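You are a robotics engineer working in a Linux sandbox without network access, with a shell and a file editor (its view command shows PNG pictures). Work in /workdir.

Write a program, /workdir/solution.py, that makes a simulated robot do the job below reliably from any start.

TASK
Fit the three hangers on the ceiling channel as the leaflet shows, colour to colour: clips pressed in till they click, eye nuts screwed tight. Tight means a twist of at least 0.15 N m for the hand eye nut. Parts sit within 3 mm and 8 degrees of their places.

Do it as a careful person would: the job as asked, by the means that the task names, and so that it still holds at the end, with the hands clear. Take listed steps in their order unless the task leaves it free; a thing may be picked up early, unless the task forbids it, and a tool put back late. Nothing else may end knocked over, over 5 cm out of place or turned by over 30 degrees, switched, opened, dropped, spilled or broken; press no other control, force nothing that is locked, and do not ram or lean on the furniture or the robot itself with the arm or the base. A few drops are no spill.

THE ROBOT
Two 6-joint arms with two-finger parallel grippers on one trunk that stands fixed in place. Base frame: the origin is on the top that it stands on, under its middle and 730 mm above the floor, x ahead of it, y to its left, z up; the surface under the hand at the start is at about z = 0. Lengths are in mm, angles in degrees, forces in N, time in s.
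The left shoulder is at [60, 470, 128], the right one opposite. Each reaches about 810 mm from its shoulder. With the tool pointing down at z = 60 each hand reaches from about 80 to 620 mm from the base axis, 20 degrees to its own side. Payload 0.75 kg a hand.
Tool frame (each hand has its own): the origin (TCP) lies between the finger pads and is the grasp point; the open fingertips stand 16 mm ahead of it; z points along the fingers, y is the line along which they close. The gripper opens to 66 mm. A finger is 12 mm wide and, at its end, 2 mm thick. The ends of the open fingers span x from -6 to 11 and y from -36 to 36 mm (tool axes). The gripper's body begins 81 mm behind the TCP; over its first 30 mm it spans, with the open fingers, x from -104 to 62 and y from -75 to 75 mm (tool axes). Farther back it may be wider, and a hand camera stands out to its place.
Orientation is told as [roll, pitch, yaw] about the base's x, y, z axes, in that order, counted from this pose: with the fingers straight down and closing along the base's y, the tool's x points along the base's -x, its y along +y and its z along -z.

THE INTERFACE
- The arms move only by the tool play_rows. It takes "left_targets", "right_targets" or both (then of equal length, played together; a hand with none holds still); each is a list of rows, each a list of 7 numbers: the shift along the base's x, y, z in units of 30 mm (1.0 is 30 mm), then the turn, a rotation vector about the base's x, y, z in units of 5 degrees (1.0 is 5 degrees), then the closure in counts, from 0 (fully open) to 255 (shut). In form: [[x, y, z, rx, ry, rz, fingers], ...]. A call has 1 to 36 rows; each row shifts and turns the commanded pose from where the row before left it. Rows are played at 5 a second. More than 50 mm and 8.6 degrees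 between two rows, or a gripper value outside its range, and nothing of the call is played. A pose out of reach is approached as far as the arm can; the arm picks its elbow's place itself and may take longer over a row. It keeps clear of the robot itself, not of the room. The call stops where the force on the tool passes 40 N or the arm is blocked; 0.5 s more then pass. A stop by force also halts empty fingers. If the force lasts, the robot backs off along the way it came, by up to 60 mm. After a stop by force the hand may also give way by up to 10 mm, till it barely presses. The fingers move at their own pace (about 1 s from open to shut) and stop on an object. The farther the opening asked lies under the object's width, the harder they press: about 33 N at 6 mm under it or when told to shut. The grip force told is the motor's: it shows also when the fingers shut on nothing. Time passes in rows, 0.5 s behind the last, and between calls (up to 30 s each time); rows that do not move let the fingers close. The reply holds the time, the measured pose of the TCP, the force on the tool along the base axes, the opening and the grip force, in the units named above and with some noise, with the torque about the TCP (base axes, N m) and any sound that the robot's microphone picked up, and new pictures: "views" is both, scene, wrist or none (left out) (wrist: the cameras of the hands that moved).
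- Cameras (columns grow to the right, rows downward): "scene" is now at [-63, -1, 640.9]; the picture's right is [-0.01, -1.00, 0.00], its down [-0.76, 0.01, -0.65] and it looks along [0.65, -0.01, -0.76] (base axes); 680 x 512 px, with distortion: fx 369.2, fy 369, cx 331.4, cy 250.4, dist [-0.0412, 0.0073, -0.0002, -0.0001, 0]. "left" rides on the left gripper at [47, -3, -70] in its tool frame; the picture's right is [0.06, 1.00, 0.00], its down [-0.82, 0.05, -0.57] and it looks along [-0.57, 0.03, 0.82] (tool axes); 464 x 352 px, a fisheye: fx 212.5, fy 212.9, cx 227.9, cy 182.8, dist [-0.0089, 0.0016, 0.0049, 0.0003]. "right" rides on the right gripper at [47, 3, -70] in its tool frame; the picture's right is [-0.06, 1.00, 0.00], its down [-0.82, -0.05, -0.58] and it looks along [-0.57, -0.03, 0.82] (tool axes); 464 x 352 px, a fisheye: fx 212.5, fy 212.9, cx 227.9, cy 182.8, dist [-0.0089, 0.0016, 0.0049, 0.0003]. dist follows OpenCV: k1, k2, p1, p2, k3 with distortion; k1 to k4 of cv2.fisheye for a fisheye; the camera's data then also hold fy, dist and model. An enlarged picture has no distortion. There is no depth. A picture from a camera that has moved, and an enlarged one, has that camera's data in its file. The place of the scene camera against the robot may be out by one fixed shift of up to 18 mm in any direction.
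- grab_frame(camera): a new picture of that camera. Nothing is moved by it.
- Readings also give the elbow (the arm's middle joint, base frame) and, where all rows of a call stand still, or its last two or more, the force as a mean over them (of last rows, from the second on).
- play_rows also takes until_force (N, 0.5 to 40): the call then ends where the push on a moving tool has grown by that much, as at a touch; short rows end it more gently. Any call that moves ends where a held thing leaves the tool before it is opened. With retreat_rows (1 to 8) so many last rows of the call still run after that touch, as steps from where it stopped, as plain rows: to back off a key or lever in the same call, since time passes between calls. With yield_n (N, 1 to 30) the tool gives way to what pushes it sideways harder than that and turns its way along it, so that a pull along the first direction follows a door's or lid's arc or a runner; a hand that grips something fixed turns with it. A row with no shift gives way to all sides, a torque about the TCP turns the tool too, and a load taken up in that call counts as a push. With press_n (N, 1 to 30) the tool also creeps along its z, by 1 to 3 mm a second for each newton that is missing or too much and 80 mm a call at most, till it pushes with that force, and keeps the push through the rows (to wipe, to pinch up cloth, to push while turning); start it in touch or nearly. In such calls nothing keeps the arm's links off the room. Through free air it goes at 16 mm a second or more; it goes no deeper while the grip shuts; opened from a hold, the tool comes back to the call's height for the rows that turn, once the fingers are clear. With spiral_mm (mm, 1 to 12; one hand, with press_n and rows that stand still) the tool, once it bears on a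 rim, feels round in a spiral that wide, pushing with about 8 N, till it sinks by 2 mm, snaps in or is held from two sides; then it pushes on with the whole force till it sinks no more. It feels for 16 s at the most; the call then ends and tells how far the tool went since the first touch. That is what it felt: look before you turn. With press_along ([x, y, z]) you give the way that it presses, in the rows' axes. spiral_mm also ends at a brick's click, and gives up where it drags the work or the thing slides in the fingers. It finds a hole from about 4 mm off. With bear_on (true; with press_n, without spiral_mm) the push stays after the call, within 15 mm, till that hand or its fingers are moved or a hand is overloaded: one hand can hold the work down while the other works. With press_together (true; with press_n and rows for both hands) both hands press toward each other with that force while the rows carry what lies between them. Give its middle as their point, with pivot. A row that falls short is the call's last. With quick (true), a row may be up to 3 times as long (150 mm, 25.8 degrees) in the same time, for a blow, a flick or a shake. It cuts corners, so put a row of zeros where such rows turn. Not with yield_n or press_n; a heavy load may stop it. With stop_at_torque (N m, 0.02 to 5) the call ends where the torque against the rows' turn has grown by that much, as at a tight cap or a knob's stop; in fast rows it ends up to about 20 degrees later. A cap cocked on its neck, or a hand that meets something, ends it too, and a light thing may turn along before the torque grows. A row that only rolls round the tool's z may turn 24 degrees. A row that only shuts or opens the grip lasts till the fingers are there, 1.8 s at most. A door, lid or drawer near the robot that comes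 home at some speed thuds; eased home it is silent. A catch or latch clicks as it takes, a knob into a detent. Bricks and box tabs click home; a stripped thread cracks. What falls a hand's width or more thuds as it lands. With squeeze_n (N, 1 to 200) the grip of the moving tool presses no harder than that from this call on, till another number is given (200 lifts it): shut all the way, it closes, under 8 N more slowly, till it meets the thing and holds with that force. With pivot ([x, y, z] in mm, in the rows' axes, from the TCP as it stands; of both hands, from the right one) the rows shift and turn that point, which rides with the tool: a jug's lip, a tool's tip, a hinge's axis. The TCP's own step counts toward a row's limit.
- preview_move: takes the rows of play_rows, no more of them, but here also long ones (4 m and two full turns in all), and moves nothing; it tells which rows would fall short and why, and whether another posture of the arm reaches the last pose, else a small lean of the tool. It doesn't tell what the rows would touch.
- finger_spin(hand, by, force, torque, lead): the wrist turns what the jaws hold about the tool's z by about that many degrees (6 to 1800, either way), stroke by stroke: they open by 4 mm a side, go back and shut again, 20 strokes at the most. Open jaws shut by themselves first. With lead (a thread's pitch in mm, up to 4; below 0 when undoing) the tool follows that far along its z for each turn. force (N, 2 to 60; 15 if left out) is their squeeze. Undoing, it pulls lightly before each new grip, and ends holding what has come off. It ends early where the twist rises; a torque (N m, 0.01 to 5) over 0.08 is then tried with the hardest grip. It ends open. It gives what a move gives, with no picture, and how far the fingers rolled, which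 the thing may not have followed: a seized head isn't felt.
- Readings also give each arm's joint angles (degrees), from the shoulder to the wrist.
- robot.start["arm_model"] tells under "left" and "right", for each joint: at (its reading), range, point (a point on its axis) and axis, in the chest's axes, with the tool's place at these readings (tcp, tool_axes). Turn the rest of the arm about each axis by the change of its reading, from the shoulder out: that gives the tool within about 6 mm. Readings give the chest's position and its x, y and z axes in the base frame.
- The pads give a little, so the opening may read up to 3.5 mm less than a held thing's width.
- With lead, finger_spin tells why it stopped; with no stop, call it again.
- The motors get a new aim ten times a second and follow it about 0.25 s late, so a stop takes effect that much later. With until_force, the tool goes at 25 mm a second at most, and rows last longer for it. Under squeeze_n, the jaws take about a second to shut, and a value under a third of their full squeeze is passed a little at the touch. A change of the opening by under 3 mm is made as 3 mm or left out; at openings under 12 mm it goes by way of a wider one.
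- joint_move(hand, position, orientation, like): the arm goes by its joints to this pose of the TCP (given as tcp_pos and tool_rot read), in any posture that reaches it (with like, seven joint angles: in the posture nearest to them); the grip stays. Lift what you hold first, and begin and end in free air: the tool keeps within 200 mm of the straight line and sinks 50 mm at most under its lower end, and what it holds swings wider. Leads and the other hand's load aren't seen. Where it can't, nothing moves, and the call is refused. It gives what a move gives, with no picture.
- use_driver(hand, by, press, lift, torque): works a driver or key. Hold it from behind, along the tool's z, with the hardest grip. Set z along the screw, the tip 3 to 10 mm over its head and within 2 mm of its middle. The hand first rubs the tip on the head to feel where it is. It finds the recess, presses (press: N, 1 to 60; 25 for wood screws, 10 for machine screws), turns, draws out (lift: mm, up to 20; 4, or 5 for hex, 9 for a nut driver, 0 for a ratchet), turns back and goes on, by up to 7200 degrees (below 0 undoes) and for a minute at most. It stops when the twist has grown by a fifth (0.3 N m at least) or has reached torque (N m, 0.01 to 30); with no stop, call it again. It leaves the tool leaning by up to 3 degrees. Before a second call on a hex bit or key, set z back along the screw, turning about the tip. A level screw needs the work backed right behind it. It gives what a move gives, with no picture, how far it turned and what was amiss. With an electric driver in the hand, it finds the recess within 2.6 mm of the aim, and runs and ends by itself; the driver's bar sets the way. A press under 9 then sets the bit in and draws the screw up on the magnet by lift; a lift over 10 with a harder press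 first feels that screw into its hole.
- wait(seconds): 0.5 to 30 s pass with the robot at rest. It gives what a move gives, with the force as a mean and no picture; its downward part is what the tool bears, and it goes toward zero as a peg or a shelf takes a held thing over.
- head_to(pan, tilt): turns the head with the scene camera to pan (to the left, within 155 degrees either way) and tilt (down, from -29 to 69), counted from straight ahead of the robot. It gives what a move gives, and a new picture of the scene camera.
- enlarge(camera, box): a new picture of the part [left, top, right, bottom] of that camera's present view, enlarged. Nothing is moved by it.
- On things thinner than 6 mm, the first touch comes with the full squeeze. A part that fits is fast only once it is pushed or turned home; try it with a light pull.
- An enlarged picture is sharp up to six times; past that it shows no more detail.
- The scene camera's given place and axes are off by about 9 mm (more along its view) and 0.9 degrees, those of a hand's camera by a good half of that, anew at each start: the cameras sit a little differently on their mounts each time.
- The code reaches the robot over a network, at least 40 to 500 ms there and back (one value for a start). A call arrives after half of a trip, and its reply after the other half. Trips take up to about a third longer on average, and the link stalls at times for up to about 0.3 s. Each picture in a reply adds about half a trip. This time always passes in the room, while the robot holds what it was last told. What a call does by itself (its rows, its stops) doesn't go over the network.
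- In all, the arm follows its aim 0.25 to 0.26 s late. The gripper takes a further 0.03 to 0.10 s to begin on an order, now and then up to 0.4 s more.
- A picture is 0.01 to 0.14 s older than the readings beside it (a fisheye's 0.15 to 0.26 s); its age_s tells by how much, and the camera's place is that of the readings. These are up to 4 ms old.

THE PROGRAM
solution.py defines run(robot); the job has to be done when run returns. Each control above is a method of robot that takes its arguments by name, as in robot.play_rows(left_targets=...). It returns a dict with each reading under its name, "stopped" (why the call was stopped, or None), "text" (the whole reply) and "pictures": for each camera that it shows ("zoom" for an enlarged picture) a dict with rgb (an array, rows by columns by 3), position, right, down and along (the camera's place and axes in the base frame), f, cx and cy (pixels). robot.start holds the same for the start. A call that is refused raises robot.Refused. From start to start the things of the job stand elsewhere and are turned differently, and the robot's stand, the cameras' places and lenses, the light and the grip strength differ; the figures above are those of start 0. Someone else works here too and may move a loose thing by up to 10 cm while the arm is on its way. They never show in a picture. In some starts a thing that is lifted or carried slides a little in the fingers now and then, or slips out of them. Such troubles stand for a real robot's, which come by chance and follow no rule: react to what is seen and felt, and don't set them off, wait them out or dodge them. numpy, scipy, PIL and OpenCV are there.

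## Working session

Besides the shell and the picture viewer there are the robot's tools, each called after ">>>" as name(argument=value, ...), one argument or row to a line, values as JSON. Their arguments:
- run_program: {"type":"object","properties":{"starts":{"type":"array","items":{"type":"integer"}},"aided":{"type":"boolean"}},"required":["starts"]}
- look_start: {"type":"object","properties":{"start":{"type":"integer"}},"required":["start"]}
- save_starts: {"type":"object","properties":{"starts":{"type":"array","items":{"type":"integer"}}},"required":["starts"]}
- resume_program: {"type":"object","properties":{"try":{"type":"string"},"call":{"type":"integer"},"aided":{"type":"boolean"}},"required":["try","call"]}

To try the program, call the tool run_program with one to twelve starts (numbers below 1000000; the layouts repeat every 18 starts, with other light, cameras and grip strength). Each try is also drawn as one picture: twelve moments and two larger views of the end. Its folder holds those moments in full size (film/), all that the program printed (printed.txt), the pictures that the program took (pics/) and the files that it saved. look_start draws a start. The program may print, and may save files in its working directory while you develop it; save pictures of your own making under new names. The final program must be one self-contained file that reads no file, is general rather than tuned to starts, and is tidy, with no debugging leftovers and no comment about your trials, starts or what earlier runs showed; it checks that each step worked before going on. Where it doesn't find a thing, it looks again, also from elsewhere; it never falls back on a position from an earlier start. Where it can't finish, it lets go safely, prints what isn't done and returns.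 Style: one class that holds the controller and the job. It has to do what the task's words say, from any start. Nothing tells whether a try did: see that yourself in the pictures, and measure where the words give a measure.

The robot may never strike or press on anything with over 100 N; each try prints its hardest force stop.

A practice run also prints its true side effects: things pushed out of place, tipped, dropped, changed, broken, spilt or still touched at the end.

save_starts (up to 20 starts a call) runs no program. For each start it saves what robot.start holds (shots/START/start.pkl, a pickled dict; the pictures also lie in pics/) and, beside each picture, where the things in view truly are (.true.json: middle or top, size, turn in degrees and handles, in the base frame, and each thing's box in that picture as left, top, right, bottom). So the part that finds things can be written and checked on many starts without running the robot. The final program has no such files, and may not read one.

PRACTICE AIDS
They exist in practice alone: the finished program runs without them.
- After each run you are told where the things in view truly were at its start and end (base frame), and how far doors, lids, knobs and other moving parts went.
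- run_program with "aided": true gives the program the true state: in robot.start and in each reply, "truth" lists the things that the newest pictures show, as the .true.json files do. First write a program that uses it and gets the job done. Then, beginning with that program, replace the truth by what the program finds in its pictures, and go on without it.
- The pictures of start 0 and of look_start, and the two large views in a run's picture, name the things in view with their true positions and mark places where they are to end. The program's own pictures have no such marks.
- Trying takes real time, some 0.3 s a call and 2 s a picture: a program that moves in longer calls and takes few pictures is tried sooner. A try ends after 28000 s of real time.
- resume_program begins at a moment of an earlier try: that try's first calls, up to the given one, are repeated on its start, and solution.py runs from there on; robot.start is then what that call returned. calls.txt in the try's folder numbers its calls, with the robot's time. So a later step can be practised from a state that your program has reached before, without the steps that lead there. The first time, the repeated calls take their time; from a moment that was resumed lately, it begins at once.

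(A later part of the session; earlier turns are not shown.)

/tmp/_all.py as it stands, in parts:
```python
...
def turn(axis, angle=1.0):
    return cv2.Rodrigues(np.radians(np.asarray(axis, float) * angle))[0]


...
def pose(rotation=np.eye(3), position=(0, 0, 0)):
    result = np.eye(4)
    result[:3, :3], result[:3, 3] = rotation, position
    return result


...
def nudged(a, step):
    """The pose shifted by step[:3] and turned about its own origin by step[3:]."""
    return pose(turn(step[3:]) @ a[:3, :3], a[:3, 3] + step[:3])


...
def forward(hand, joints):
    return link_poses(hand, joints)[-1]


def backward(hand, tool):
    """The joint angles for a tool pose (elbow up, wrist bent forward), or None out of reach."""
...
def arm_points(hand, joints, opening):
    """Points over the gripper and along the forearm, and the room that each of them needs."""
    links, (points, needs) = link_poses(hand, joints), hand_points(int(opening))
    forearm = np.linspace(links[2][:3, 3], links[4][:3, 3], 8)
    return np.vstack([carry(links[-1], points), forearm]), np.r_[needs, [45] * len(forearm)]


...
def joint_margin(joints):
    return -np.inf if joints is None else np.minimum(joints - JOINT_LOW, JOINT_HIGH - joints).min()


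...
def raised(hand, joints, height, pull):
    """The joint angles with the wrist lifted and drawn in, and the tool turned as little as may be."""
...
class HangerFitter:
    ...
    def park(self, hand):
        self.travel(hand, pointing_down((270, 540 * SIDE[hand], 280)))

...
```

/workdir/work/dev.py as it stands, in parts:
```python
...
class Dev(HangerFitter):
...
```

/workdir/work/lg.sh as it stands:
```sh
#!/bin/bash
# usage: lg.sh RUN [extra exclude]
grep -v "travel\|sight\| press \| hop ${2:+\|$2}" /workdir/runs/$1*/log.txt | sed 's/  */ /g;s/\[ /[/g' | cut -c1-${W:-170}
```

```bash
cd /workdir; for s in 7 8 9 11 12; do echo == $s; grep -v "^$" runs/032_start$s/printed.txt | head -30 | cut -c1-200; done; bash work/lg.sh 032_start12 "twist\|attempt\|height\|down" | tail -70
```

```text
== 7
blue clip: no clip is to be seen where a hand can take it; looking again
green nut: the nut sits askew in the fingers; looking again
green nut: the nut has slipped out of the fingers; looking again
green nut: the nut sits askew in the fingers; looking again
all three hangers are fitted and their nuts are tight
== 8
blue clip: the clip is no longer where it was seen; looking again
green nut: the nut sits askew in the fingers; looking again
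blue nut: the nut does not show between the fingers as it should; looking again
blue nut: the nut has slipped out of the fingers; looking again
all three hangers are fitted and their nuts are tight
== 9
red clip: the clip has slipped out of the fingers; looking again
all three hangers are fitted and their nuts are tight
== 11
green clip: the clip has slipped out of the fingers; looking again
blue clip: the clip has slipped out of the fingers; looking again
blue damper: the damper is no longer where it was seen; looking again
blue nut: the nut has slipped out of the fingers; looking again
blue nut: the nut has slipped out of the fingers; looking again
all three hangers are fitted and their nuts are tight
== 12
red damper: the damper has slipped out of the fingers; looking again
green nut: the nut does not show between the fingers as it should; looking again
green nut: no nut is to be seen where a hand can take it; looking again
green nut: no nut is to be seen where a hand can take it; looking again
green nut: no nut is to be seen where a hand can take it; looking again
green nut: no nut is to be seen where a hand can take it; looking again
green nut: no nut is to be seen where a hand can take it; looking again
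stopping: not every nut could be fitted
not done: green nut
 273 592.4 hanger 2 [-1.06 1. -0.14 -0.02 -0.15 0.01] 0.78 o021
 273 592.4 DONE damper blue @735
 273 592.4 plan damper red stage 1 left 4.2 3.3 [-48. 64. 31. -42. 74. -98.] [-47. 49. 60. -48. 64. 95.] [350. -78. 15.] 
 273 592.4 plan damper red stage 2 right 5.1 6.4 [59. 49. 52. -22. 70. 68.] [47. 25. 97. 6. 40. -16.] [372. -124. 30.] 
 278 600.4 inspect damper [-0.51 0.49 -0. ] tilt 0.1 fit 0.68 edges 0.63 o022
 278 600.4 plan damper red stage 1 right 2.3 2.7 [59. 49. 51. -20. 72. 66.] [57. 35. 78. -24. 70. 98.] [378. -113. 15.] 
 286 618.1 closed 27.8 8.1 [0.81 -1.12 -1.19 -0.17 0.02 0.22] 
 290 624.0 grip damper [-0.4 0.49 1.07 -0.19 -0.2 0.07] 0.80 o023
 296 635.4 plan damper red stage 0 right 0.2 1.6 [49. 35. 73. -3. 74. 102.] [51. 6. 114. -3. 61. 104.] [266. -223. 40.] 
 301 641.1 inspect damper [0.05 0.62 1.65] tilt 0.3 fit 0.77 edges 0.84 o024
 301 641.1 plan damper red stage 0 right 2.5 1.6 [49. 35. 73. -3. 73. 112.] [51. 6. 114. -3. 61. 114.] [266. -223. 40.] 
 312 667.8 closed 28.0 7.6 [-0.73 0.19 0.13 0.07 0.15 0.02] 
 314 673.4 STOPPED stopped in row 11 (right hand): the held thing left the tool; the commanded pose is now the measured one [0.7, 1.3, 0.3] [0.01, 0.07, 0.04] 
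 314 673.4 SETBACK damper red the damper has slipped out of the fingers 
 323 681.5 scan damper red [313. -205.] 0 0.66; nut None [337. -360.] 97 0.54; nut None [368. -501.] 96 0.50; nut None [172. -229.] 89 0.49; @840
 323 681.5 plan damper red stage 0 right 0.7 1.8 [48. 16. 106. -2. 60. 29.] [51. 6. 114. -3. 61. 4.] [266. -223. 40.] 
 328 702.3 inspect damper [-0.03 0.34 1.63] tilt 0.2 fit 0.68 edges 0.63 o025
 328 702.3 plan damper red stage 0 right 1.6 1.3 [48. 16. 106. -3. 60. 30.] [51. 6. 114. -3. 61. 34.] [266. -223. 40.] 
 335 717.0 closed 28.0 8.0 [-0.28 0.21 0.38 -0.03 0.16 0.13] 
 339 721.5 grip damper [-0.94 0.13 0.86 0.44 -0.04 0. ] 0.80 o026
 340 721.5 hanger 1 [-1.12 0.08 0.8 -0.1 0.2 -0.46] 0.91 o027
 354 747.5 hanger 2 [-1.03 -0.05 0.25 -0.18 0.04 -0.77] 0.73 o028
 354 747.5 DONE damper red @914
 362 755.0 scan nut None [337. -360.] 97 0.55; nut None [368. -501.] 96 0.50; nut None [172. -229.] 89 0.50; @935
 362 755.0 plan nut green stage 1 right 2.9 5.5 [3. 7. 132. 46. 53. 62.] [17. 30. 104. 57. 82. -132.] [350. -218. 15.] 
 367 778.9 inspect nut [0.42 0.33 -0.15] tilt 97.2 fit 0.58 edges 0.64 o029
 367 778.9 plan nut green stage 1 right 4.9 5.4 [3. 7. 132. 46. 52. 63.] [16. 18. 126. 81. 61. -136.] [350. -218. 15.] 
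 375 795.8 closed 4.4 27.0 [0.34 -0.34 -0.43 0.14 -0.5 0.66] 
 380 808.5 grip nut [-0.63 0.3 0.73 -0.06 -0.82 0.12] 0.70 o030
 386 820.2 plan nut green stage 0 right 0.6 3.3 [42. 16. 98. -2. 69. -135.] [66. 40. 48. -2. 94. -160.] [266. -4. 65.] 
 391 829.7 inspect nut [-0.12 -1.26 2.18] tilt 0.5 fit 0.58 edges 0.60 o031
 391 829.7 plan nut green stage 0 right 1.7 2.7 [43. 15. 98. -2. 69. -133.] [66. 40. 48. -2. 94. -160.] [266. -4. 65.] 
 398 843.7 closed 5.0 27.1 [1.35 1.72 -0.27 0.25 -0.05 -0.33] 
 402 850.5 grip nut [0.64 -0.81 -0.25 0.77 1.91 -0.01] 0.36 o032
 402 850.5 SETBACK nut green the nut does not show between the fingers as it should 
 421 884.2 scan nut None [343. -47.] 0 0.61; nut None [172. -229.] 88 0.54; nut None [368. -501.] 96 0.50; @1087
 421 884.2 plan nut blue stage 0 right 0.9 3.3 [57. 40. 57. -3. 84. 28.] [60. 18. 84. -2. 80. -160.] [266. -113. 66.] 
 426 906.8 inspect nut [-0.37 0.25 1.09] tilt 0.5 fit 0.63 edges 0.67 o033
 426 906.8 plan nut blue stage 0 right 1.9 3.2 [57. 40. 58. -3. 84. 29.] [60. 18. 84. -2. 80. -160.] [266. -113. 66.] 
 434 923.5 closed 5.2 26.9 [0.5 -0.4 -0.78 -0.29 -0.04 0.08] 
 439 937.1 grip nut [0.45 -0.64 -1.29 0.98 0.05 -0. ] 0.53 o034
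 440 937.1 hanger 2 [-0.76 -0.45 -0.25 0.07 -0.13 -0.13] 0.72 o035
 505 1082.2 STOPPED stopped in row 7 (right hand): the torque grew by the amount asked; the commanded pose is now the measured one [-0.2, -0.5, -0.3] [0.04, 0.0, -0.05] 
 510 1089.6 tight 
 514 1096.0 DONE nut blue @1458
 514 1096.0 plan nut red stage 1 right 1.9 4.2 [-6. 27. 98. 6. 90. 15.] [34. 35. 95. -47. 98. 145.] [406. -428. 15.] 
 520 1106.1 inspect nut [-0.07 1.62 0.32] tilt 96.7 fit 0.53 edges 0.59 o036
 520 1106.1 plan nut red stage 1 right 3.1 4.2 [-6. 28. 97. 6. 91. 15.] [-2. 26. 112. 43. 92. -144.] [322. -358. 15.] 
 527 1120.2 closed 4.6 27.5 [0.15 -0.23 0.05 -0.55 -0.08 0.21] 
 532 1131.8 grip nut [0.04 0.61 -0.99 -0.28 0.28 0.53] 0.77 o037
 540 1146.0 plan nut red stage 0 right 1.2 2.8 [26. -2. 121. -2. 63. -1.] [51. 1. 107. -3. 73. -160.] [266. -223. 66.] 
 545 1156.3 inspect nut [0.18 0.87 0.95] tilt 0.2 fit 0.65 edges 0.69 o038
 545 1156.3 plan nut red stage 0 right 2.5 2.9 [27. -2. 121. -2. 63. 6.] [51. 1. 107. -3. 73. -160.] [266. -223. 66.] 
 552 1170.3 closed 5.0 26.7 [-0.79 0.37 0.3 0.23 0.15 -0.05] 
 557 1183.8 grip nut [0.43 0.52 -0.15 -0.07 -0. -0. ] 0.59 o039
 558 1183.8 hanger 2 [-0.53 -1.41 0.64 -0.03 0. -0.96] 0.76 o040
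 621 1325.1 STOPPED stopped in row 6 (right hand): the torque grew by the amount asked; the commanded pose is now the measured one [1.0, 0.9, 0.1] [-0.02, -0.03, -0.19] 
 633 1343.1 tight 
 637 1349.5 DONE nut red @1799
 637 1349.5 SETBACK nut green no nut is to be seen where a hand can take it 
 645 1356.0 scan nut None [172. -229.] 89 0.50; @1817
 645 1356.0 SETBACK nut green no nut is to be seen where a hand can take it 
 652 1370.7 scan nut None [172. -229.] 88 0.55; @1839
 652 1370.7 SETBACK nut green no nut is to be seen where a hand can take it 
 659 1386.7 scan nut None [172. -229.] 90 0.48; @1860
 659 1386.7 SETBACK nut green no nut is to be seen where a hand can take it 
 666 1401.4 scan nut None [172. -229.] 89 0.52; @1880
 666 1401.4 SETBACK nut green no nut is to be seen where a hand can take it 
 673 1415.5 scan nut None [172. -229.] 90 0.49; @1899
 674 1428.3 WALL 1904 cpu 149 rss 461 {'joint_move': (5, 4), 'play_rows': (519, 1553), 'head_to': (1, 2), 'enlarge': (106, 111), 'grab_frame': (43, 47)} 
```

```bash
cd /workdir; ls runs/032_start12 | head -20; ls runs/032_start12/film; ls runs/032_start12/pics | tail -12; cat work/t_plan.py; cat work/ov.py; cat work/fitdims.py | head -40; sed -n 1,60p src/b_board.py
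```

```text
calls.txt
film
film.png
log.txt
o001.jpg
o001.pkl
o002.jpg
o002.pkl
o003.jpg
o003.pkl
o004.jpg
o004.pkl
o005.jpg
o005.pkl
o006.jpg
o006.pkl
o007.jpg
o007.pkl
o008.jpg
o008.pkl
00_0s.png
01_49s.png
02_111s.png
03_161s.png
04_234s.png
05_326s.png
06_517s.png
07_706s.png
08_881s.png
09_1038s.png
10_1283s.png
11_1429s.png
725_zoom.json
725_zoom.png
726_zoom.json
726_zoom.png
727_zoom.json
727_zoom.png
728_zoom.json
728_zoom.png
729_zoom.json
729_zoom.png
730_zoom.json
730_zoom.png
import sys; sys.path.insert(0,'/workdir/work'); from lib import *
class Fake: pass
def setup(s):
    st=pickle.load(open(f'/workdir/shots/{s}/start.pkl','rb')); r=Fake(); r.start=st; f=HangerFitter(r)
    T=json.load(open(sorted(glob.glob(f'/workdir/shots/{s}/pics/*scene*.true.json'))[0]))['things']
    B=f.board=pose(position=(347.5,-43 if s in(11,15) else -93,0))
    f.floor.append(obstacle(BOARD,B,0.4)); f.fixtures+=[obstacle(CHANNEL,B),obstacle(PEGS,B,1),obstacle(LEAFLET,find_leaflet(f.scene,B),4)]
    f.cloth=[obstacle([block((120,452,0),(343,652,60))],B)]
    f.seats={c:B@pose(turn(EZ,90),(-70,y,15)) for c,y in zip(COLOURS,(110,0,-110))}
    n={'clip':0,'damper':0}
    for t in T:
        k=t['name'].split()[-1]
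        if k in SHAPES:
            up=t['tilt']<30
            pl=resting(k,(t['tilt'],0 if up else 90),t['yaw']+(90 if up else 0),np.array(t['centre']))
            if k=='nut' and not up: pl=resting(k,(t['tilt'],90),t['yaw']+0,np.array(t['centre']))
            c=None
            if k in n: c=COLOURS[n[k]]; n[k]+=1
            f.parts.append(Record(kind=k,colour=c,on=None,place=pl))
    return f
if __name__=='__main__':
  for s in map(int,sys.argv[1:]):
    f=setup(s); print('== start',s,carry(inverse(f.board),find_leaflet(f.scene,f.board)[:3,3])); lines=[]; f.log=lambda *a: lines.append(a)
    for k in SHAPES:
        for c,p in zip(COLOURS,[p for p in f.parts if p.kind==k]):
            t0=time.time(); out=[]
            for i in range(4):
                pl=f.plan(p,c)
                if pl is None: out.append('FAIL'); p.place=f.target(k,c); p.on=c; break
                a=lines[-1]; out.append(f"{a[4]}{a[5][0]}[{a[6]}]({a[9][0]:.0f},{a[9][1]:.0f})"); p.place=pl.goal
                if pl.final: p.on=c; break
            print('  ',k,c,' '.join(out),'%.1fs'%(time.time()-t0))
import sys,glob,cv2,numpy as np
d=sys.argv[1]; fs=[f'/workdir/runs/{d}/o{int(i):03d}.jpg' for i in sys.argv[2:]] or sorted(glob.glob(f'/workdir/runs/{d}/o*.jpg'))
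ims=[]
for f in fs:
    im=cv2.imread(f); n=464 if len(fs)<=6 else 380 if len(fs)<=12 else 260
    im=cv2.resize(im,(n,n),interpolation=cv2.INTER_AREA); cv2.putText(im,f[-7:-4],(4,16),0,.55,(0,0,255),2); ims.append(im)
c=min(len(ims),3 if len(ims)<=6 else 4 if len(ims)<=12 else 6)
while len(ims)%c: ims.append(0*ims[0])
cv2.imwrite('/workdir/work/a.png',np.vstack([np.hstack(ims[i:i+c]) for i in range(0,len(ims),c)]))
import sys; sys.path.insert(0,'/workdir/work'); from lib import *
def overlay(shape,place,v,im=None,screens=(),col=(255,255,0)):
    im=v.rgb.copy() if im is None else im
    p,_,_=visible_edges(shape,place,v,screens)
    for x in project(v,carry(place,p)): cv2.circle(im,(int(round(x[0]*8)),int(round(x[1]*8))),6,col,-1,cv2.LINE_AA,3)
    return im
def fitdims(make,dims,items,free=None,reaches=(4,3,2,1.2,0.8,0.6,0.5),cam=True):
    """items: list of (place, [views]); fits dims, places and small camera corrections"""
    dims=np.array(dims,float); places=[p for p,_ in items]; d0=dims.copy()
    VV=[v for _,vs in items for v in vs]; base=[v.pose for v in VV]; camx=np.zeros((len(VV),6))
    for it,reach in enumerate(reaches):
        obs=[]
        for k,(_,vs) in enumerate(items):
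            for v in vs:
                sh=make(dims); eye=carry(inverse(places[k]),v.pose[:3,3])
                allp=np.concatenate([p for s in sh for p,t in edges_of(s,eye)])
                p,t,_=visible_edges(sh,places[k],v)
                idx=np.array([np.abs(allp-q).sum(1).argmin() for q in p])
                px,n,st,sc=find_edges(v,carry(places[k],p),t@places[k][:3,:3].T,reach)
                J=[]
                for j in range(len(dims)):
                    for eps in (1e-5,-1e-5):
                        d=dims.copy(); d[j]+=eps
                        a2=np.concatenate([p2 for s in make(d) for p2,t2 in edges_of(s,eye)])
                        if len(a2)==len(allp): break
                    J.append((a2[idx]-p)/eps if len(a2)==len(allp) else 0*p)
                obs.append((k,[i for i,w in enumerate(VV) if w is v][0],p,np.array(J),px,n,np.minimum(st/0.04,1)/sc))
        nd=len(dims); npl=len(places)
        def res(x):
            out=[]
            for k,vi,p,J,px,n,w in obs:
                v=VV[vi]; v.pose=nudged(base[vi],x[nd+6*npl+6*vi:][:6])
                q=carry(nudged(places[k],x[nd+6*k:nd+6*k+6]),p+np.tensordot(x[:nd],J,1))
                e=((project(v,q)-px)*n).sum(1)*w; out.append(np.sign(e)*np.sqrt(np.log1p((e*4/reach)**2))*reach/4)
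            sig=(0.02 if it<2 else 3)*(np.ones(nd) if free is None else np.array(free)+1e-4)
            return np.concatenate(out+[(dims+x[:nd]-d0)/sig*0.3,(x[nd+6*npl:].reshape(-1,6)/([.6,.6,.4,.25,.25,.15] if cam else 1e-3)).ravel()*0.3])
        x=least_squares(res,np.r_[np.zeros(nd+6*npl),camx.ravel()],max_nfev=25).x
        r=res(x); dims=dims+x[:nd]; places=[nudged(p,x[nd+6*k:nd+6*k+6]) for k,p in enumerate(places)]; camx=x[nd+6*npl:].reshape(-1,6)
    print('dims',dims,'med',np.median(np.abs(r))); print(camx)
    for p in places: print('place',p[:3,3],'axis',p[:3,2],'x',p[:3,0])


# ---------------------------------------------------------------- the board and its texture

BOARD_HALF, BOARD_TOP, CHANNEL_X = np.array([162.5, 420.0]), 15.0, -70.0


def woodiness(colours):
    """High on the light, yellow table and low on the brown board."""
    r, g, b = np.moveaxis(np.log(colours + 4), -1, 0)
    return g + 0.5 * (2 * g - r - b)


def board_outline():
    """Points round the board, in its own frame, and the way out of it at each."""
    t = np.linspace(-0.95, 0.95, 60)
    one, zero = np.ones_like(t), np.zeros_like(t)
    rim = np.vstack([np.c_[one, t, zero], np.c_[-one, t, zero], np.c_[t, one, zero], np.c_[t, -one, zero]])
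    outward = np.trunc(rim)
    points = rim * np.r_[BOARD_HALF, 0]
    points[outward[:, 0] >= 0, 2] = BOARD_TOP
    return points, outward


def find_board(views):
    """The rough pose of the board, and how clearly its outline shows."""
    cell = 3.0
    xs, ys = np.arange(0, 750, cell), np.arange(-800, 800, cell)
    colours, seen = mosaic(views, grid(xs, ys, BOARD_TOP))
    slopes = [np.clip(g, -0.03, 0.03) * ~grow(~seen, 4) for g in np.gradient(blur(woodiness(colours), 2))]
    points, outward = board_outline()
    best = (None, -np.inf)
    for yaw in np.arange(-24, 24.1, 1.5):
        for scale in (0.96, 1.0, 1.04):
            at = np.round((points @ turn(EZ, yaw).T)[:, :2] * scale / cell).astype(int)
            low, total = at.min(0), 0
            for slope, weight in zip(slopes, turn(EZ, yaw) @ outward.T):
                kernel = np.zeros(at.max(0) - low + 1, np.float32)
                kernel[tuple((at - low).T)] = weight / (0.03 * len(at))
                total = total + cv2.matchTemplate(slope.astype(np.float32), kernel, cv2.TM_CCORR)
            i, j = np.unravel_index(total.argmax(), total.shape)
            if total[i, j] > best[1]:
                best = (pose(turn(EZ, yaw), (xs[i - low[0]], ys[j - low[1]], 0)), total[i, j])
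    return best


def camera_from_board(views, board):
    """Corrects the pose that the views share by the board's known size; gives the share of its outline that fits."""
    points, outward = board_outline()
    clear = (outward[:, 0] < 1) | (np.abs(points[:, 1]) > 240)
    points, outward = points[clear], outward[clear]
    points, along = carry(board, points), np.cross(EZ, outward) @ board[:3, :3].T
    start, step, found = views[0].pose, np.zeros(6), []

    def misfit(trial):
        for each in views:
            each.pose = nudged(start, trial)
        return np.concatenate([((project(v, p) - px) * n).sum(1) for v, p, px, n in found])

    for reach in (36, 24, 16, 10, 6, 4, 3):
```

View /workdir/runs/032_start12/film.png

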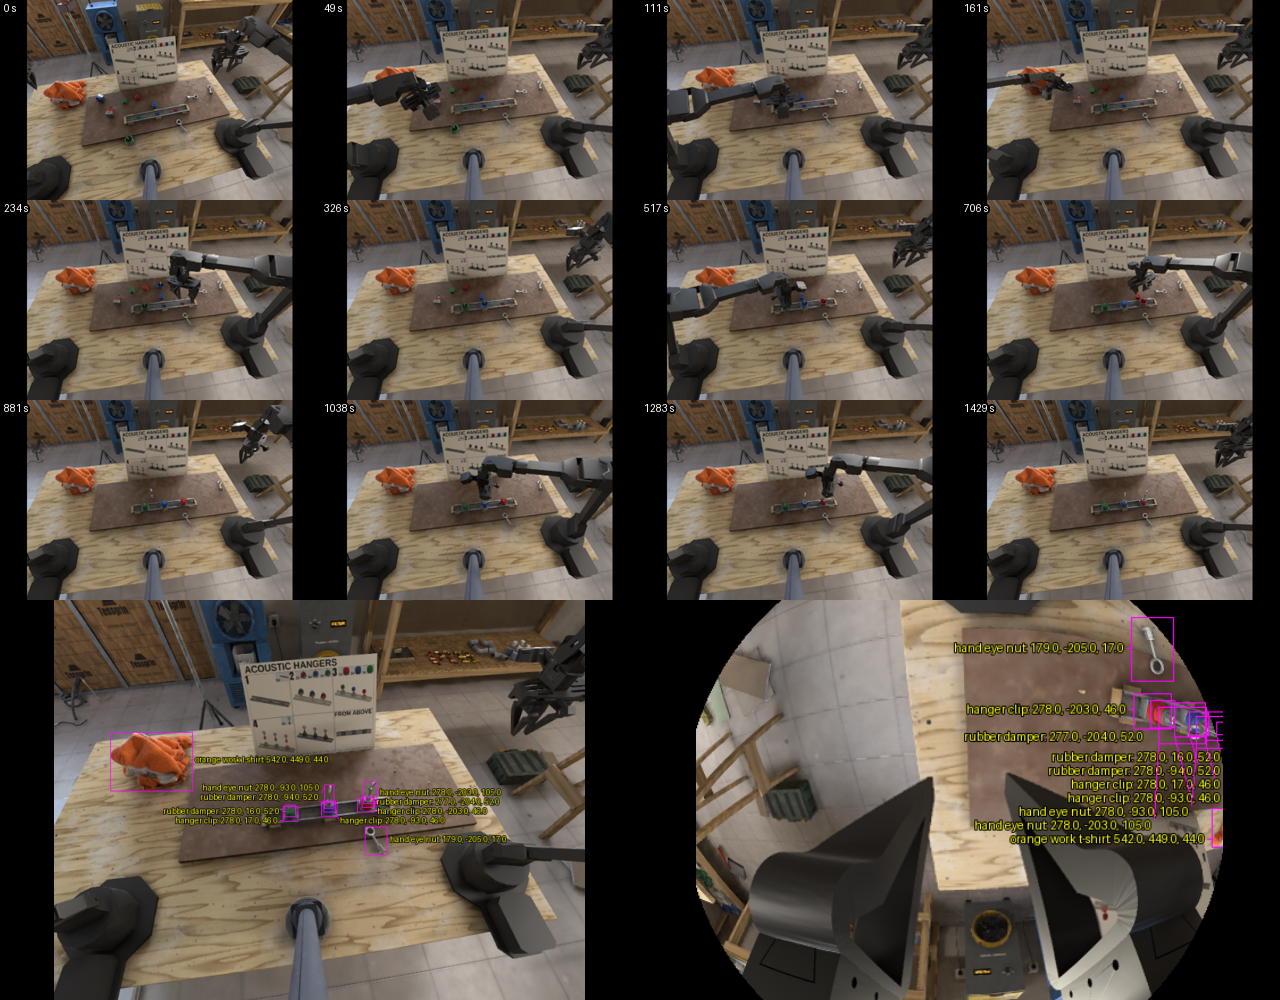

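```bash
cd /workdir; python3 work/ov.py 032_start12 30 32 34 37 39 31; grep "SETBACK\|grip nut" runs/032_start7/log.txt runs/032_start8/log.txt | cut -c1-170
```

```text
runs/032_start7/log.txt:  87  154.3 SETBACK clip blue no clip is to be seen where a hand can take it 
runs/032_start7/log.txt: 435  776.7 grip nut [-0.29 -0.17  0.41  0.05 -0.79 -0.09] 0.74 o036
runs/032_start7/log.txt: 458  817.8 grip nut [ 8.33  0.69 16.61 -0.02  9.41 -0.11] 0.61 o038
runs/032_start7/log.txt: 458  817.8 SETBACK nut green the nut sits askew in the fingers 
runs/032_start7/log.txt: 495  892.2 grip nut [ 0.12  0.07 -0.88  0.3   0.14 -0.  ] 0.65 o040
runs/032_start7/log.txt: 588 1059.3 grip nut [ 0.15  0.25 -0.92 -0.01  0.44  0.03] 0.77 o043
runs/032_start7/log.txt: 611 1101.0 grip nut [-0.02 -0.67 -0.82  1.09  0.   -0.  ] 0.67 o045
runs/032_start7/log.txt: 702 1268.5 grip nut [-0.03  0.07 -0.33  0.14 -0.13 -0.26] 0.78 o048
runs/032_start7/log.txt: 721 1298.6 SETBACK nut green the nut has slipped out of the fingers 
runs/032_start7/log.txt: 747 1347.3 grip nut [5.53 0.4  3.52 0.57 1.78 0.03] 0.56 o051
runs/032_start7/log.txt: 747 1347.3 SETBACK nut green the nut sits askew in the fingers 
runs/032_start7/log.txt: 786 1423.8 grip nut [-0.18  0.18 -1.02  0.25  0.1  -0.  ] 0.59 o053
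runs/032_start8/log.txt: 128  253.2 SETBACK clip blue the clip is no longer where it was seen 
runs/032_start8/log.txt: 442  838.9 grip nut [-0.09  0.28 -0.32  0.04 -2.72 -0.06] 0.69 o036
runs/032_start8/log.txt: 471  894.0 grip nut [ 4.97  1.07  2.21 -0.72  4.44  0.21] 0.58 o039
runs/032_start8/log.txt: 471  894.0 SETBACK nut green the nut sits askew in the fingers 
runs/032_start8/log.txt: 509  974.3 grip nut [ 0.94 -0.43 -2.48  0.49  0.62 -0.  ] 0.61 o041
runs/032_start8/log.txt: 540 1024.4 grip nut [ 0.89 -0.02 -0.89 -0.04  0.09  0.  ] 0.27 o043
runs/032_start8/log.txt: 540 1024.4 SETBACK nut blue the nut does not show between the fingers as it should 
runs/032_start8/log.txt: 579 1104.0 grip nut [ 0.08  0.39 -0.72 -0.31  0.7   0.  ] 0.69 o045
runs/032_start8/log.txt: 680 1282.3 grip nut [-0.35  0.09  0.12 -0.01 -1.29  0.22] 0.88 o048
runs/032_start8/log.txt: 704 1326.2 grip nut [ 0.06  0.28 -0.55 -0.01 -2.24  0.04] 0.69 o050
runs/032_start8/log.txt: 732 1377.1 grip nut [-0.18 -0.21 -0.06  0.54  0.13  0.16] 0.59 o053
runs/032_start8/log.txt: 823 1555.3 SETBACK nut blue the nut has slipped out of the fingers 
runs/032_start8/log.txt: 851 1610.9 grip nut [-0.38  0.59  0.35 -0.15  0.1   0.38] 0.75 o057
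runs/032_start8/log.txt: 875 1662.2 grip nut [ 0.37 -0.28  0.43  0.22  0.46 -0.  ] 0.62 o059
runs/032_start8/log.txt: 902 1706.1 grip nut [-1.4   2.34  1.65 -2.03 -2.32  0.01] 0.63 o061
```

View /workdir/work/a.png

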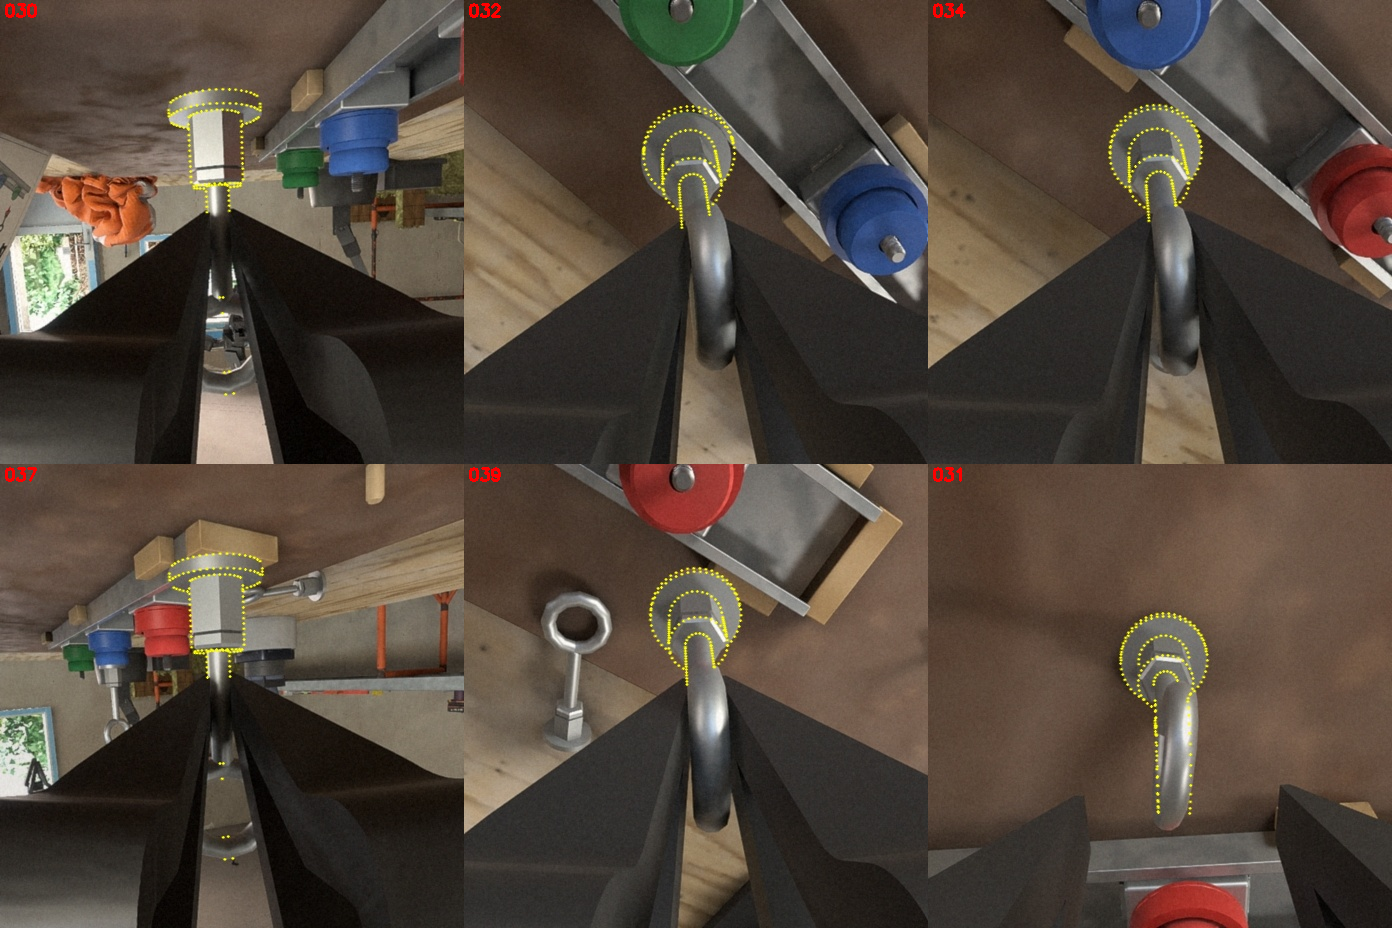

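```bash
cd /workdir; sed -n 100,112p runs/032_start10/calls.txt | cut -c1-400; grep -n "" runs/032_start10/log.txt | sed -n 60,100p | cut -c1-150
```

```text
100 187.6 s play_rows
101 195.8 s play_rows
102 200.3 s play_rows
103 200.6 s grab_frame
104 201.3 s enlarge
105 203.0 s play_rows
106 203.9 s play_rows
107 204.9 s play_rows
108 205.8 s play_rows
109 206.7 s play_rows
110 207.6 s play_rows
111 208.5 s play_rows
112 209.4 s play_rows
60:  89  167.4 sight left [ 0.15  0.13  0.05 -0.09 -0.04 -0.08] [ 0.07  0.14  0.03 -0.08 -0.03 -0.07] 
61:  90  167.4 inspect clip [-0.68  0.14  0.77] tilt 81.8 fit 0.45 edges 0.64 o006
62:  90  167.4 plan clip blue stage 1 left 2.6 7.2 [-46.  21. 106.  52.  47. -96.] [-91.  36.  89.  61.  24. 102.] [ 138. -121.   -0.] 
63:  95  177.3   hop [-1.17  0.23 -1.85  0.21  0.25  0.06] [1.2, -0.9, 0.4] 
64:  96  180.1   hop [ 0.55 -1.31  1.   -0.2  -0.29 -0.06] [1.0, 0.4, 0.1] 
65:  97  182.8   hop [ 0.21 -0.07  0.79  0.13 -0.3  -0.12] [-0.9, -0.2, 1.1] 
66:  99  185.5 closed 39.1 27.5 [ 0.12 -0.29  0.71  0.02 -0.23 -0.18] 
67: 100  187.6   travel left 3 1.6 [18.  14.8] [-91.19  32.17  87.02  51.73  27.86 112.39] 
68: 103  200.3 sight left [-0.53  0.39 -0.98  0.1  -0.25 -0.09] [-0.38  0.24 -0.46  0.03 -0.23 -0.07] 
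69: 104  200.3 grip clip [ 0.04  0.82  0.93  0.22  0.42 -0.19] 0.75 o007
70: 106  203.9   press 5 [ 134.54 -105.66   84.34] [-0.7, -0.6, 0.7]  
71: 107  204.9   press 5 [ 134.55 -105.45   84.05] [1.0, -0.9, 1.2]  
72: 108  205.8   press 5 [ 134.53 -105.57   83.86] [0.1, 0.0, 1.0]  
73: 109  206.7   press 5 [ 134.54 -105.47   83.57] [0.2, -0.6, 0.7]  
74: 110  207.6   press 5 [ 134.75 -105.04   83.06] [-1.1, -0.9, 0.5]  
75: 111  208.5   press 5 [ 134.76 -104.94   82.86] [-0.4, -0.6, 1.2]  
76: 112  209.4   press 5 [ 134.82 -104.84   82.67] [-0.4, 0.2, 0.0]  
77: 113  210.3   press 5 [ 134.73 -104.74   82.37] [-1.4, 0.1, 1.4]  
78: 114  211.2   press 5 [ 134.84 -104.64   82.18] [0.3, 0.2, 0.7]  
79: 115  212.2   press 5 [ 134.85 -104.53   81.98] [-0.4, -0.1, 1.0]  
80: 116  213.1   press 5 [ 134.81 -104.44   81.98] [-0.7, -0.6, 0.8]  
81: 117  214.0   press 5 [ 134.91 -104.44   81.88] [0.1, 0.4, 0.7]  
82: 118  214.9   press 5 [ 134.91 -104.32   81.67] [0.1, -0.3, 0.9]  
83: 119  215.9   press 5 [ 135.02 -104.22   81.47] [-0.6, 0.6, -0.4]  
84: 120  216.8   press 5 [ 135.13 -104.21   81.27] [-0.8, -0.4, -0.2]  
85: 121  217.7   press 5 [ 135.13 -104.11   81.08] [-0.1, -0.8, 1.0]  
86: 122  218.7   press 5 [ 135.24 -104.11   80.98] [-0.6, 0.2, 0.5]  
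87: 123  219.6   press 5 [ 135.2  -104.01   80.78] [0.2, -0.5, 0.1]  
88: 124  220.5   press 5 [ 135.21 -104.21   80.58] [-0.1, -0.2, 0.0]  
89: 125  221.4   press 5 [ 135.31 -104.11   80.49] [-0.2, -0.4, 0.5]  
90: 126  222.2   press 5 [ 135.32 -104.11   80.39] [-0.2, -0.2, 0.4]  
91: 127  223.2   press 5 [ 135.32 -104.11   80.19] [-0.1, -0.2, 0.1]  
92: 128  224.2   press 5 [ 135.43 -104.01   80.09] [-0.6, -0.7, 0.1]  
93: 129  225.1   press 5 [ 135.63 -103.7    80.1 ] [-0.1, 0.6, 0.0]  
94: 130  226.2   press 0 [ 135.63 -103.7    80.  ] [-0.9, -0.8, -0.6]  
95: 130  226.2 set down [ 1.16  9.72 56.13 -0.03 -0.21  0.42] 
96: 132  227.5 SETBACK clip blue play_rows was refused: row 1 steps farther than a row can; nothing moved 
97: 141  227.5 scan damper green [432.  68.] 0 0.72; damper blue [350.  96.] 1 0.72; damper red [351.  -9.] 0 0.69; clip red [336. 203.] 81 0.51; nut 
98: 141  227.5 plan clip red stage 1 left 2.1 6.4 [-35.   7. 129. -54.  29.  92.] [-91.  21. 116.  90.  20.  71.] [138. -16.  -0.] 
99: 142  248.9   travel left 5 1.8 [ 4.7 16.3] [-31.26  -1.64 130.72 -45.73  34.94  84.88] 
100: 143  248.9 SETBACK clip red play_rows was refused: row 1 steps farther than a row can; nothing moved 
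```

View /workdir/runs/032_start10/film.png

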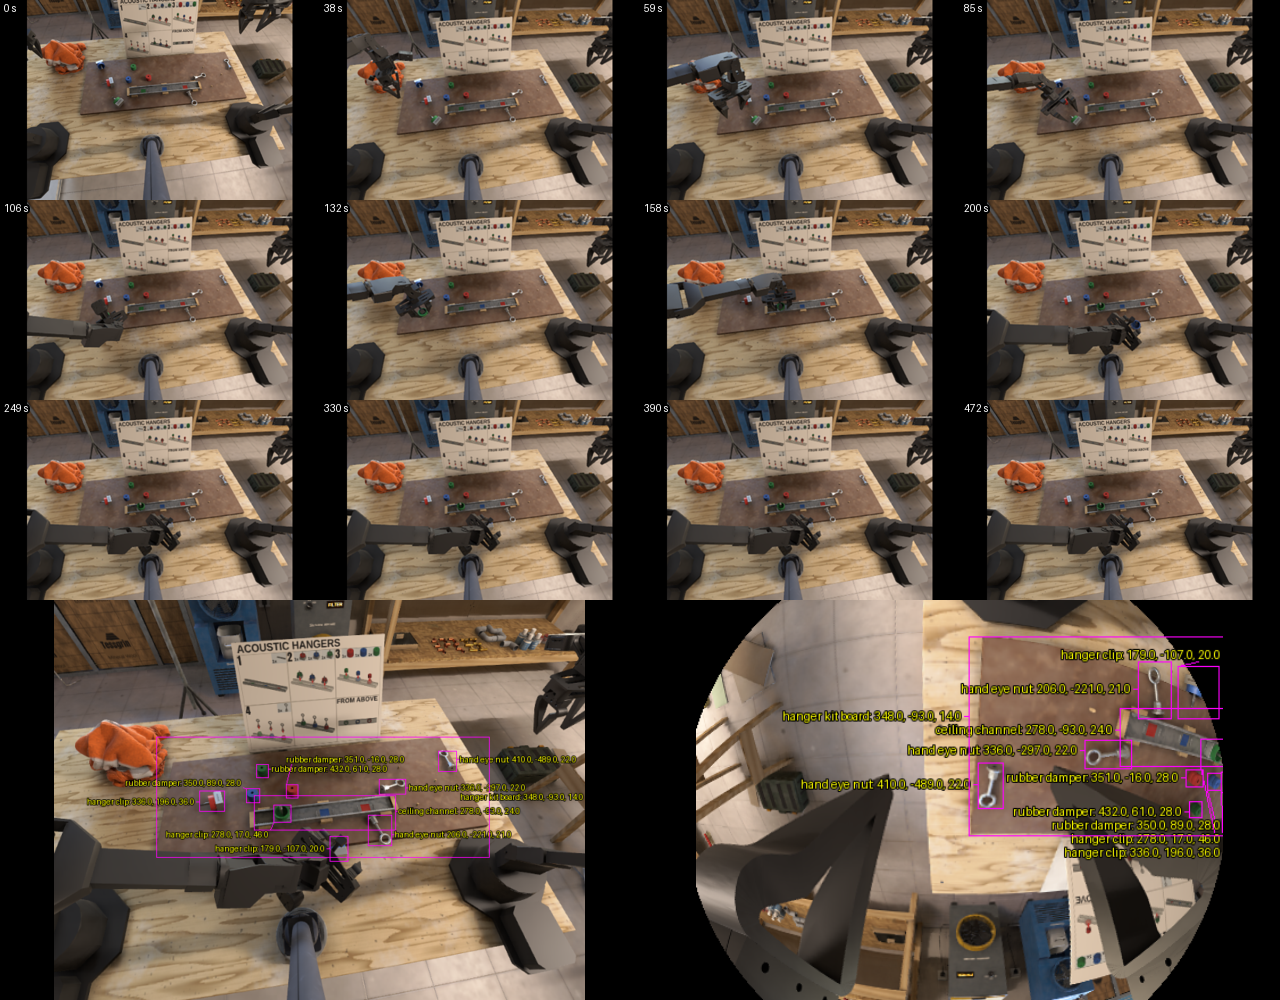

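```bash
cd /workdir; cat > solution.py <<'EOF'
import sys,os; sys.path.insert(0,'/workdir/work')
from dev import *
def run(robot):
    s=Dev(robot); rng=np.random.default_rng(0); out=[]
    for hand in HANDS:
        s.park(hand)
    def prev(hand,q):
        a=s.arms[hand]; c=a.command; rows=[]
        mid=raised(hand,q,150,0)
        for x in list(np.linspace(a.joints,mid,10)[1:])+list(np.linspace(mid,q,6)[1:]):
            st=gap(c,forward(hand,x)); c=nudged(c,st); rows.append((st/ROW_UNITS).tolist()+[0])
        r=robot.preview_move(**{hand+'_targets':rows}); return r
    r=prev('left',np.array([-91,36,89,61,24,102.])); print(r)
    r=prev('left',np.array([-66,35,74,4,70,-66.])); print(r)
    n=0
    while n<260:
        hand=HANDS[n%2]; m=SIDE[hand]
        t=pose(turn(EZ,rng.uniform(-180,180))@turn(EY,rng.choice([0,20,45,62]))@DOWN@turn(EZ,rng.choice([0,180])),(rng.uniform(60,260),rng.uniform(-220,220),rng.uniform(15,120)))
        q=backward(hand,t)
        if joint_margin(q)<3: continue
        pts,need=arm_points(hand,q,50)
        if pts[:,2].min()<0: continue
        n+=1
        try: r=prev(hand,q); out.append((hand,q,r['text']))
        except robot.Refused as e: out.append((hand,q,'REF '+str(e)))
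    pickle.dump(out,open('prev.pkl','wb'))
EOF
```

```text
(no output)
```

>>> run_program(
  starts=[10],
)

```text
start 10: the program ran to its end; ended at 64 s after 266 calls; force stops 0; side effects: none; picture: runs/033_start10/film.png
truly, at the start (base frame, mm): rubber damper middle [432.0, 61.0, 28.0], turned -62.0 degrees; rubber damper middle [350.0, 89.0, 28.0], turned -130.0 degrees; rubber damper middle [351.0, -16.0, 28.0], turned 45.0 degrees; hanger clip middle [229.0, 147.0, 36.0], turned 137.0 degrees; hand eye nut middle [206.0, -221.0, 21.0], turned -72.0 degrees; hanger clip middle [454.0, 238.0, 36.0], turned -70.0 degrees; hand eye nut middle [336.0, -297.0, 22.0], turned 18.0 degrees; hanger clip middle [336.0, 196.0, 36.0], turned -166.0 degrees; hand eye nut middle [410.0, -489.0, 22.0], turned 86.0 degrees; orange work t-shirt middle [542.0, 449.0, 44.0], its own corners (two of the hem, then the upper outer ends) [[550.0, 355.0, 4.0], [523.0, 459.0, 2.0], [671.0, 368.0, 12.0], [483.0, 380.0, 1.0]], the middle of its top edge [574.0, 559.0, 4.0], 12% lying open; ceiling channel middle [278.0, -93.0, 24.0], turned -90.0 degrees; hanger kit board middle [348.0, -93.0, 14.0], turned -90.0 degrees
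truly, at the end (base frame, mm): rubber damper middle [432.0, 61.0, 28.0], turned -62.0 degrees; rubber damper middle [350.0, 89.0, 28.0], turned -130.0 degrees; rubber damper middle [351.0, -16.0, 28.0], turned 45.0 degrees; hanger clip middle [229.0, 147.0, 36.0], turned 137.0 degrees; hand eye nut middle [206.0, -221.0, 21.0], turned -72.0 degrees; hanger clip middle [454.0, 238.0, 36.0], turned -70.0 degrees; hand eye nut middle [336.0, -297.0, 22.0], turned 18.0 degrees; hanger clip middle [336.0, 196.0, 36.0], turned -166.0 degrees; hand eye nut middle [410.0, -489.0, 22.0], turned 86.0 degrees; orange work t-shirt middle [542.0, 449.0, 44.0], its own corners (two of the hem, then the upper outer ends) [[550.0, 355.0, 4.0], [523.0, 459.0, 2.0], [671.0, 368.0, 12.0], [483.0, 380.0, 1.0]], the middle of its top edge [574.0, 559.0, 4.0], 12% lying open
{'stopped': None, 'text': "left hand would fall short: row 13, 14 (row 13: the arm would meet the robot's body; short by 40.0 mm and 4.0 degrees; no clear posture reaches the last pose from here; it does with the tool turned by [-4.0, 9.0, -11.0] degrees about the base axes)", 'left hand would fall short': "row 13, 14 (row 13: the arm would meet the robot's body; short by 40.0 mm and 4.0 degrees; no clear posture reaches the last pose from here; it does with the tool turned by [-4.0, 9.0, -11.0] degrees about the base axes)", 'pictures': {}}
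{'stopped': None, 'text': 'every row is in reach', 'every row is in reach': '', 'pictures': {}}
```

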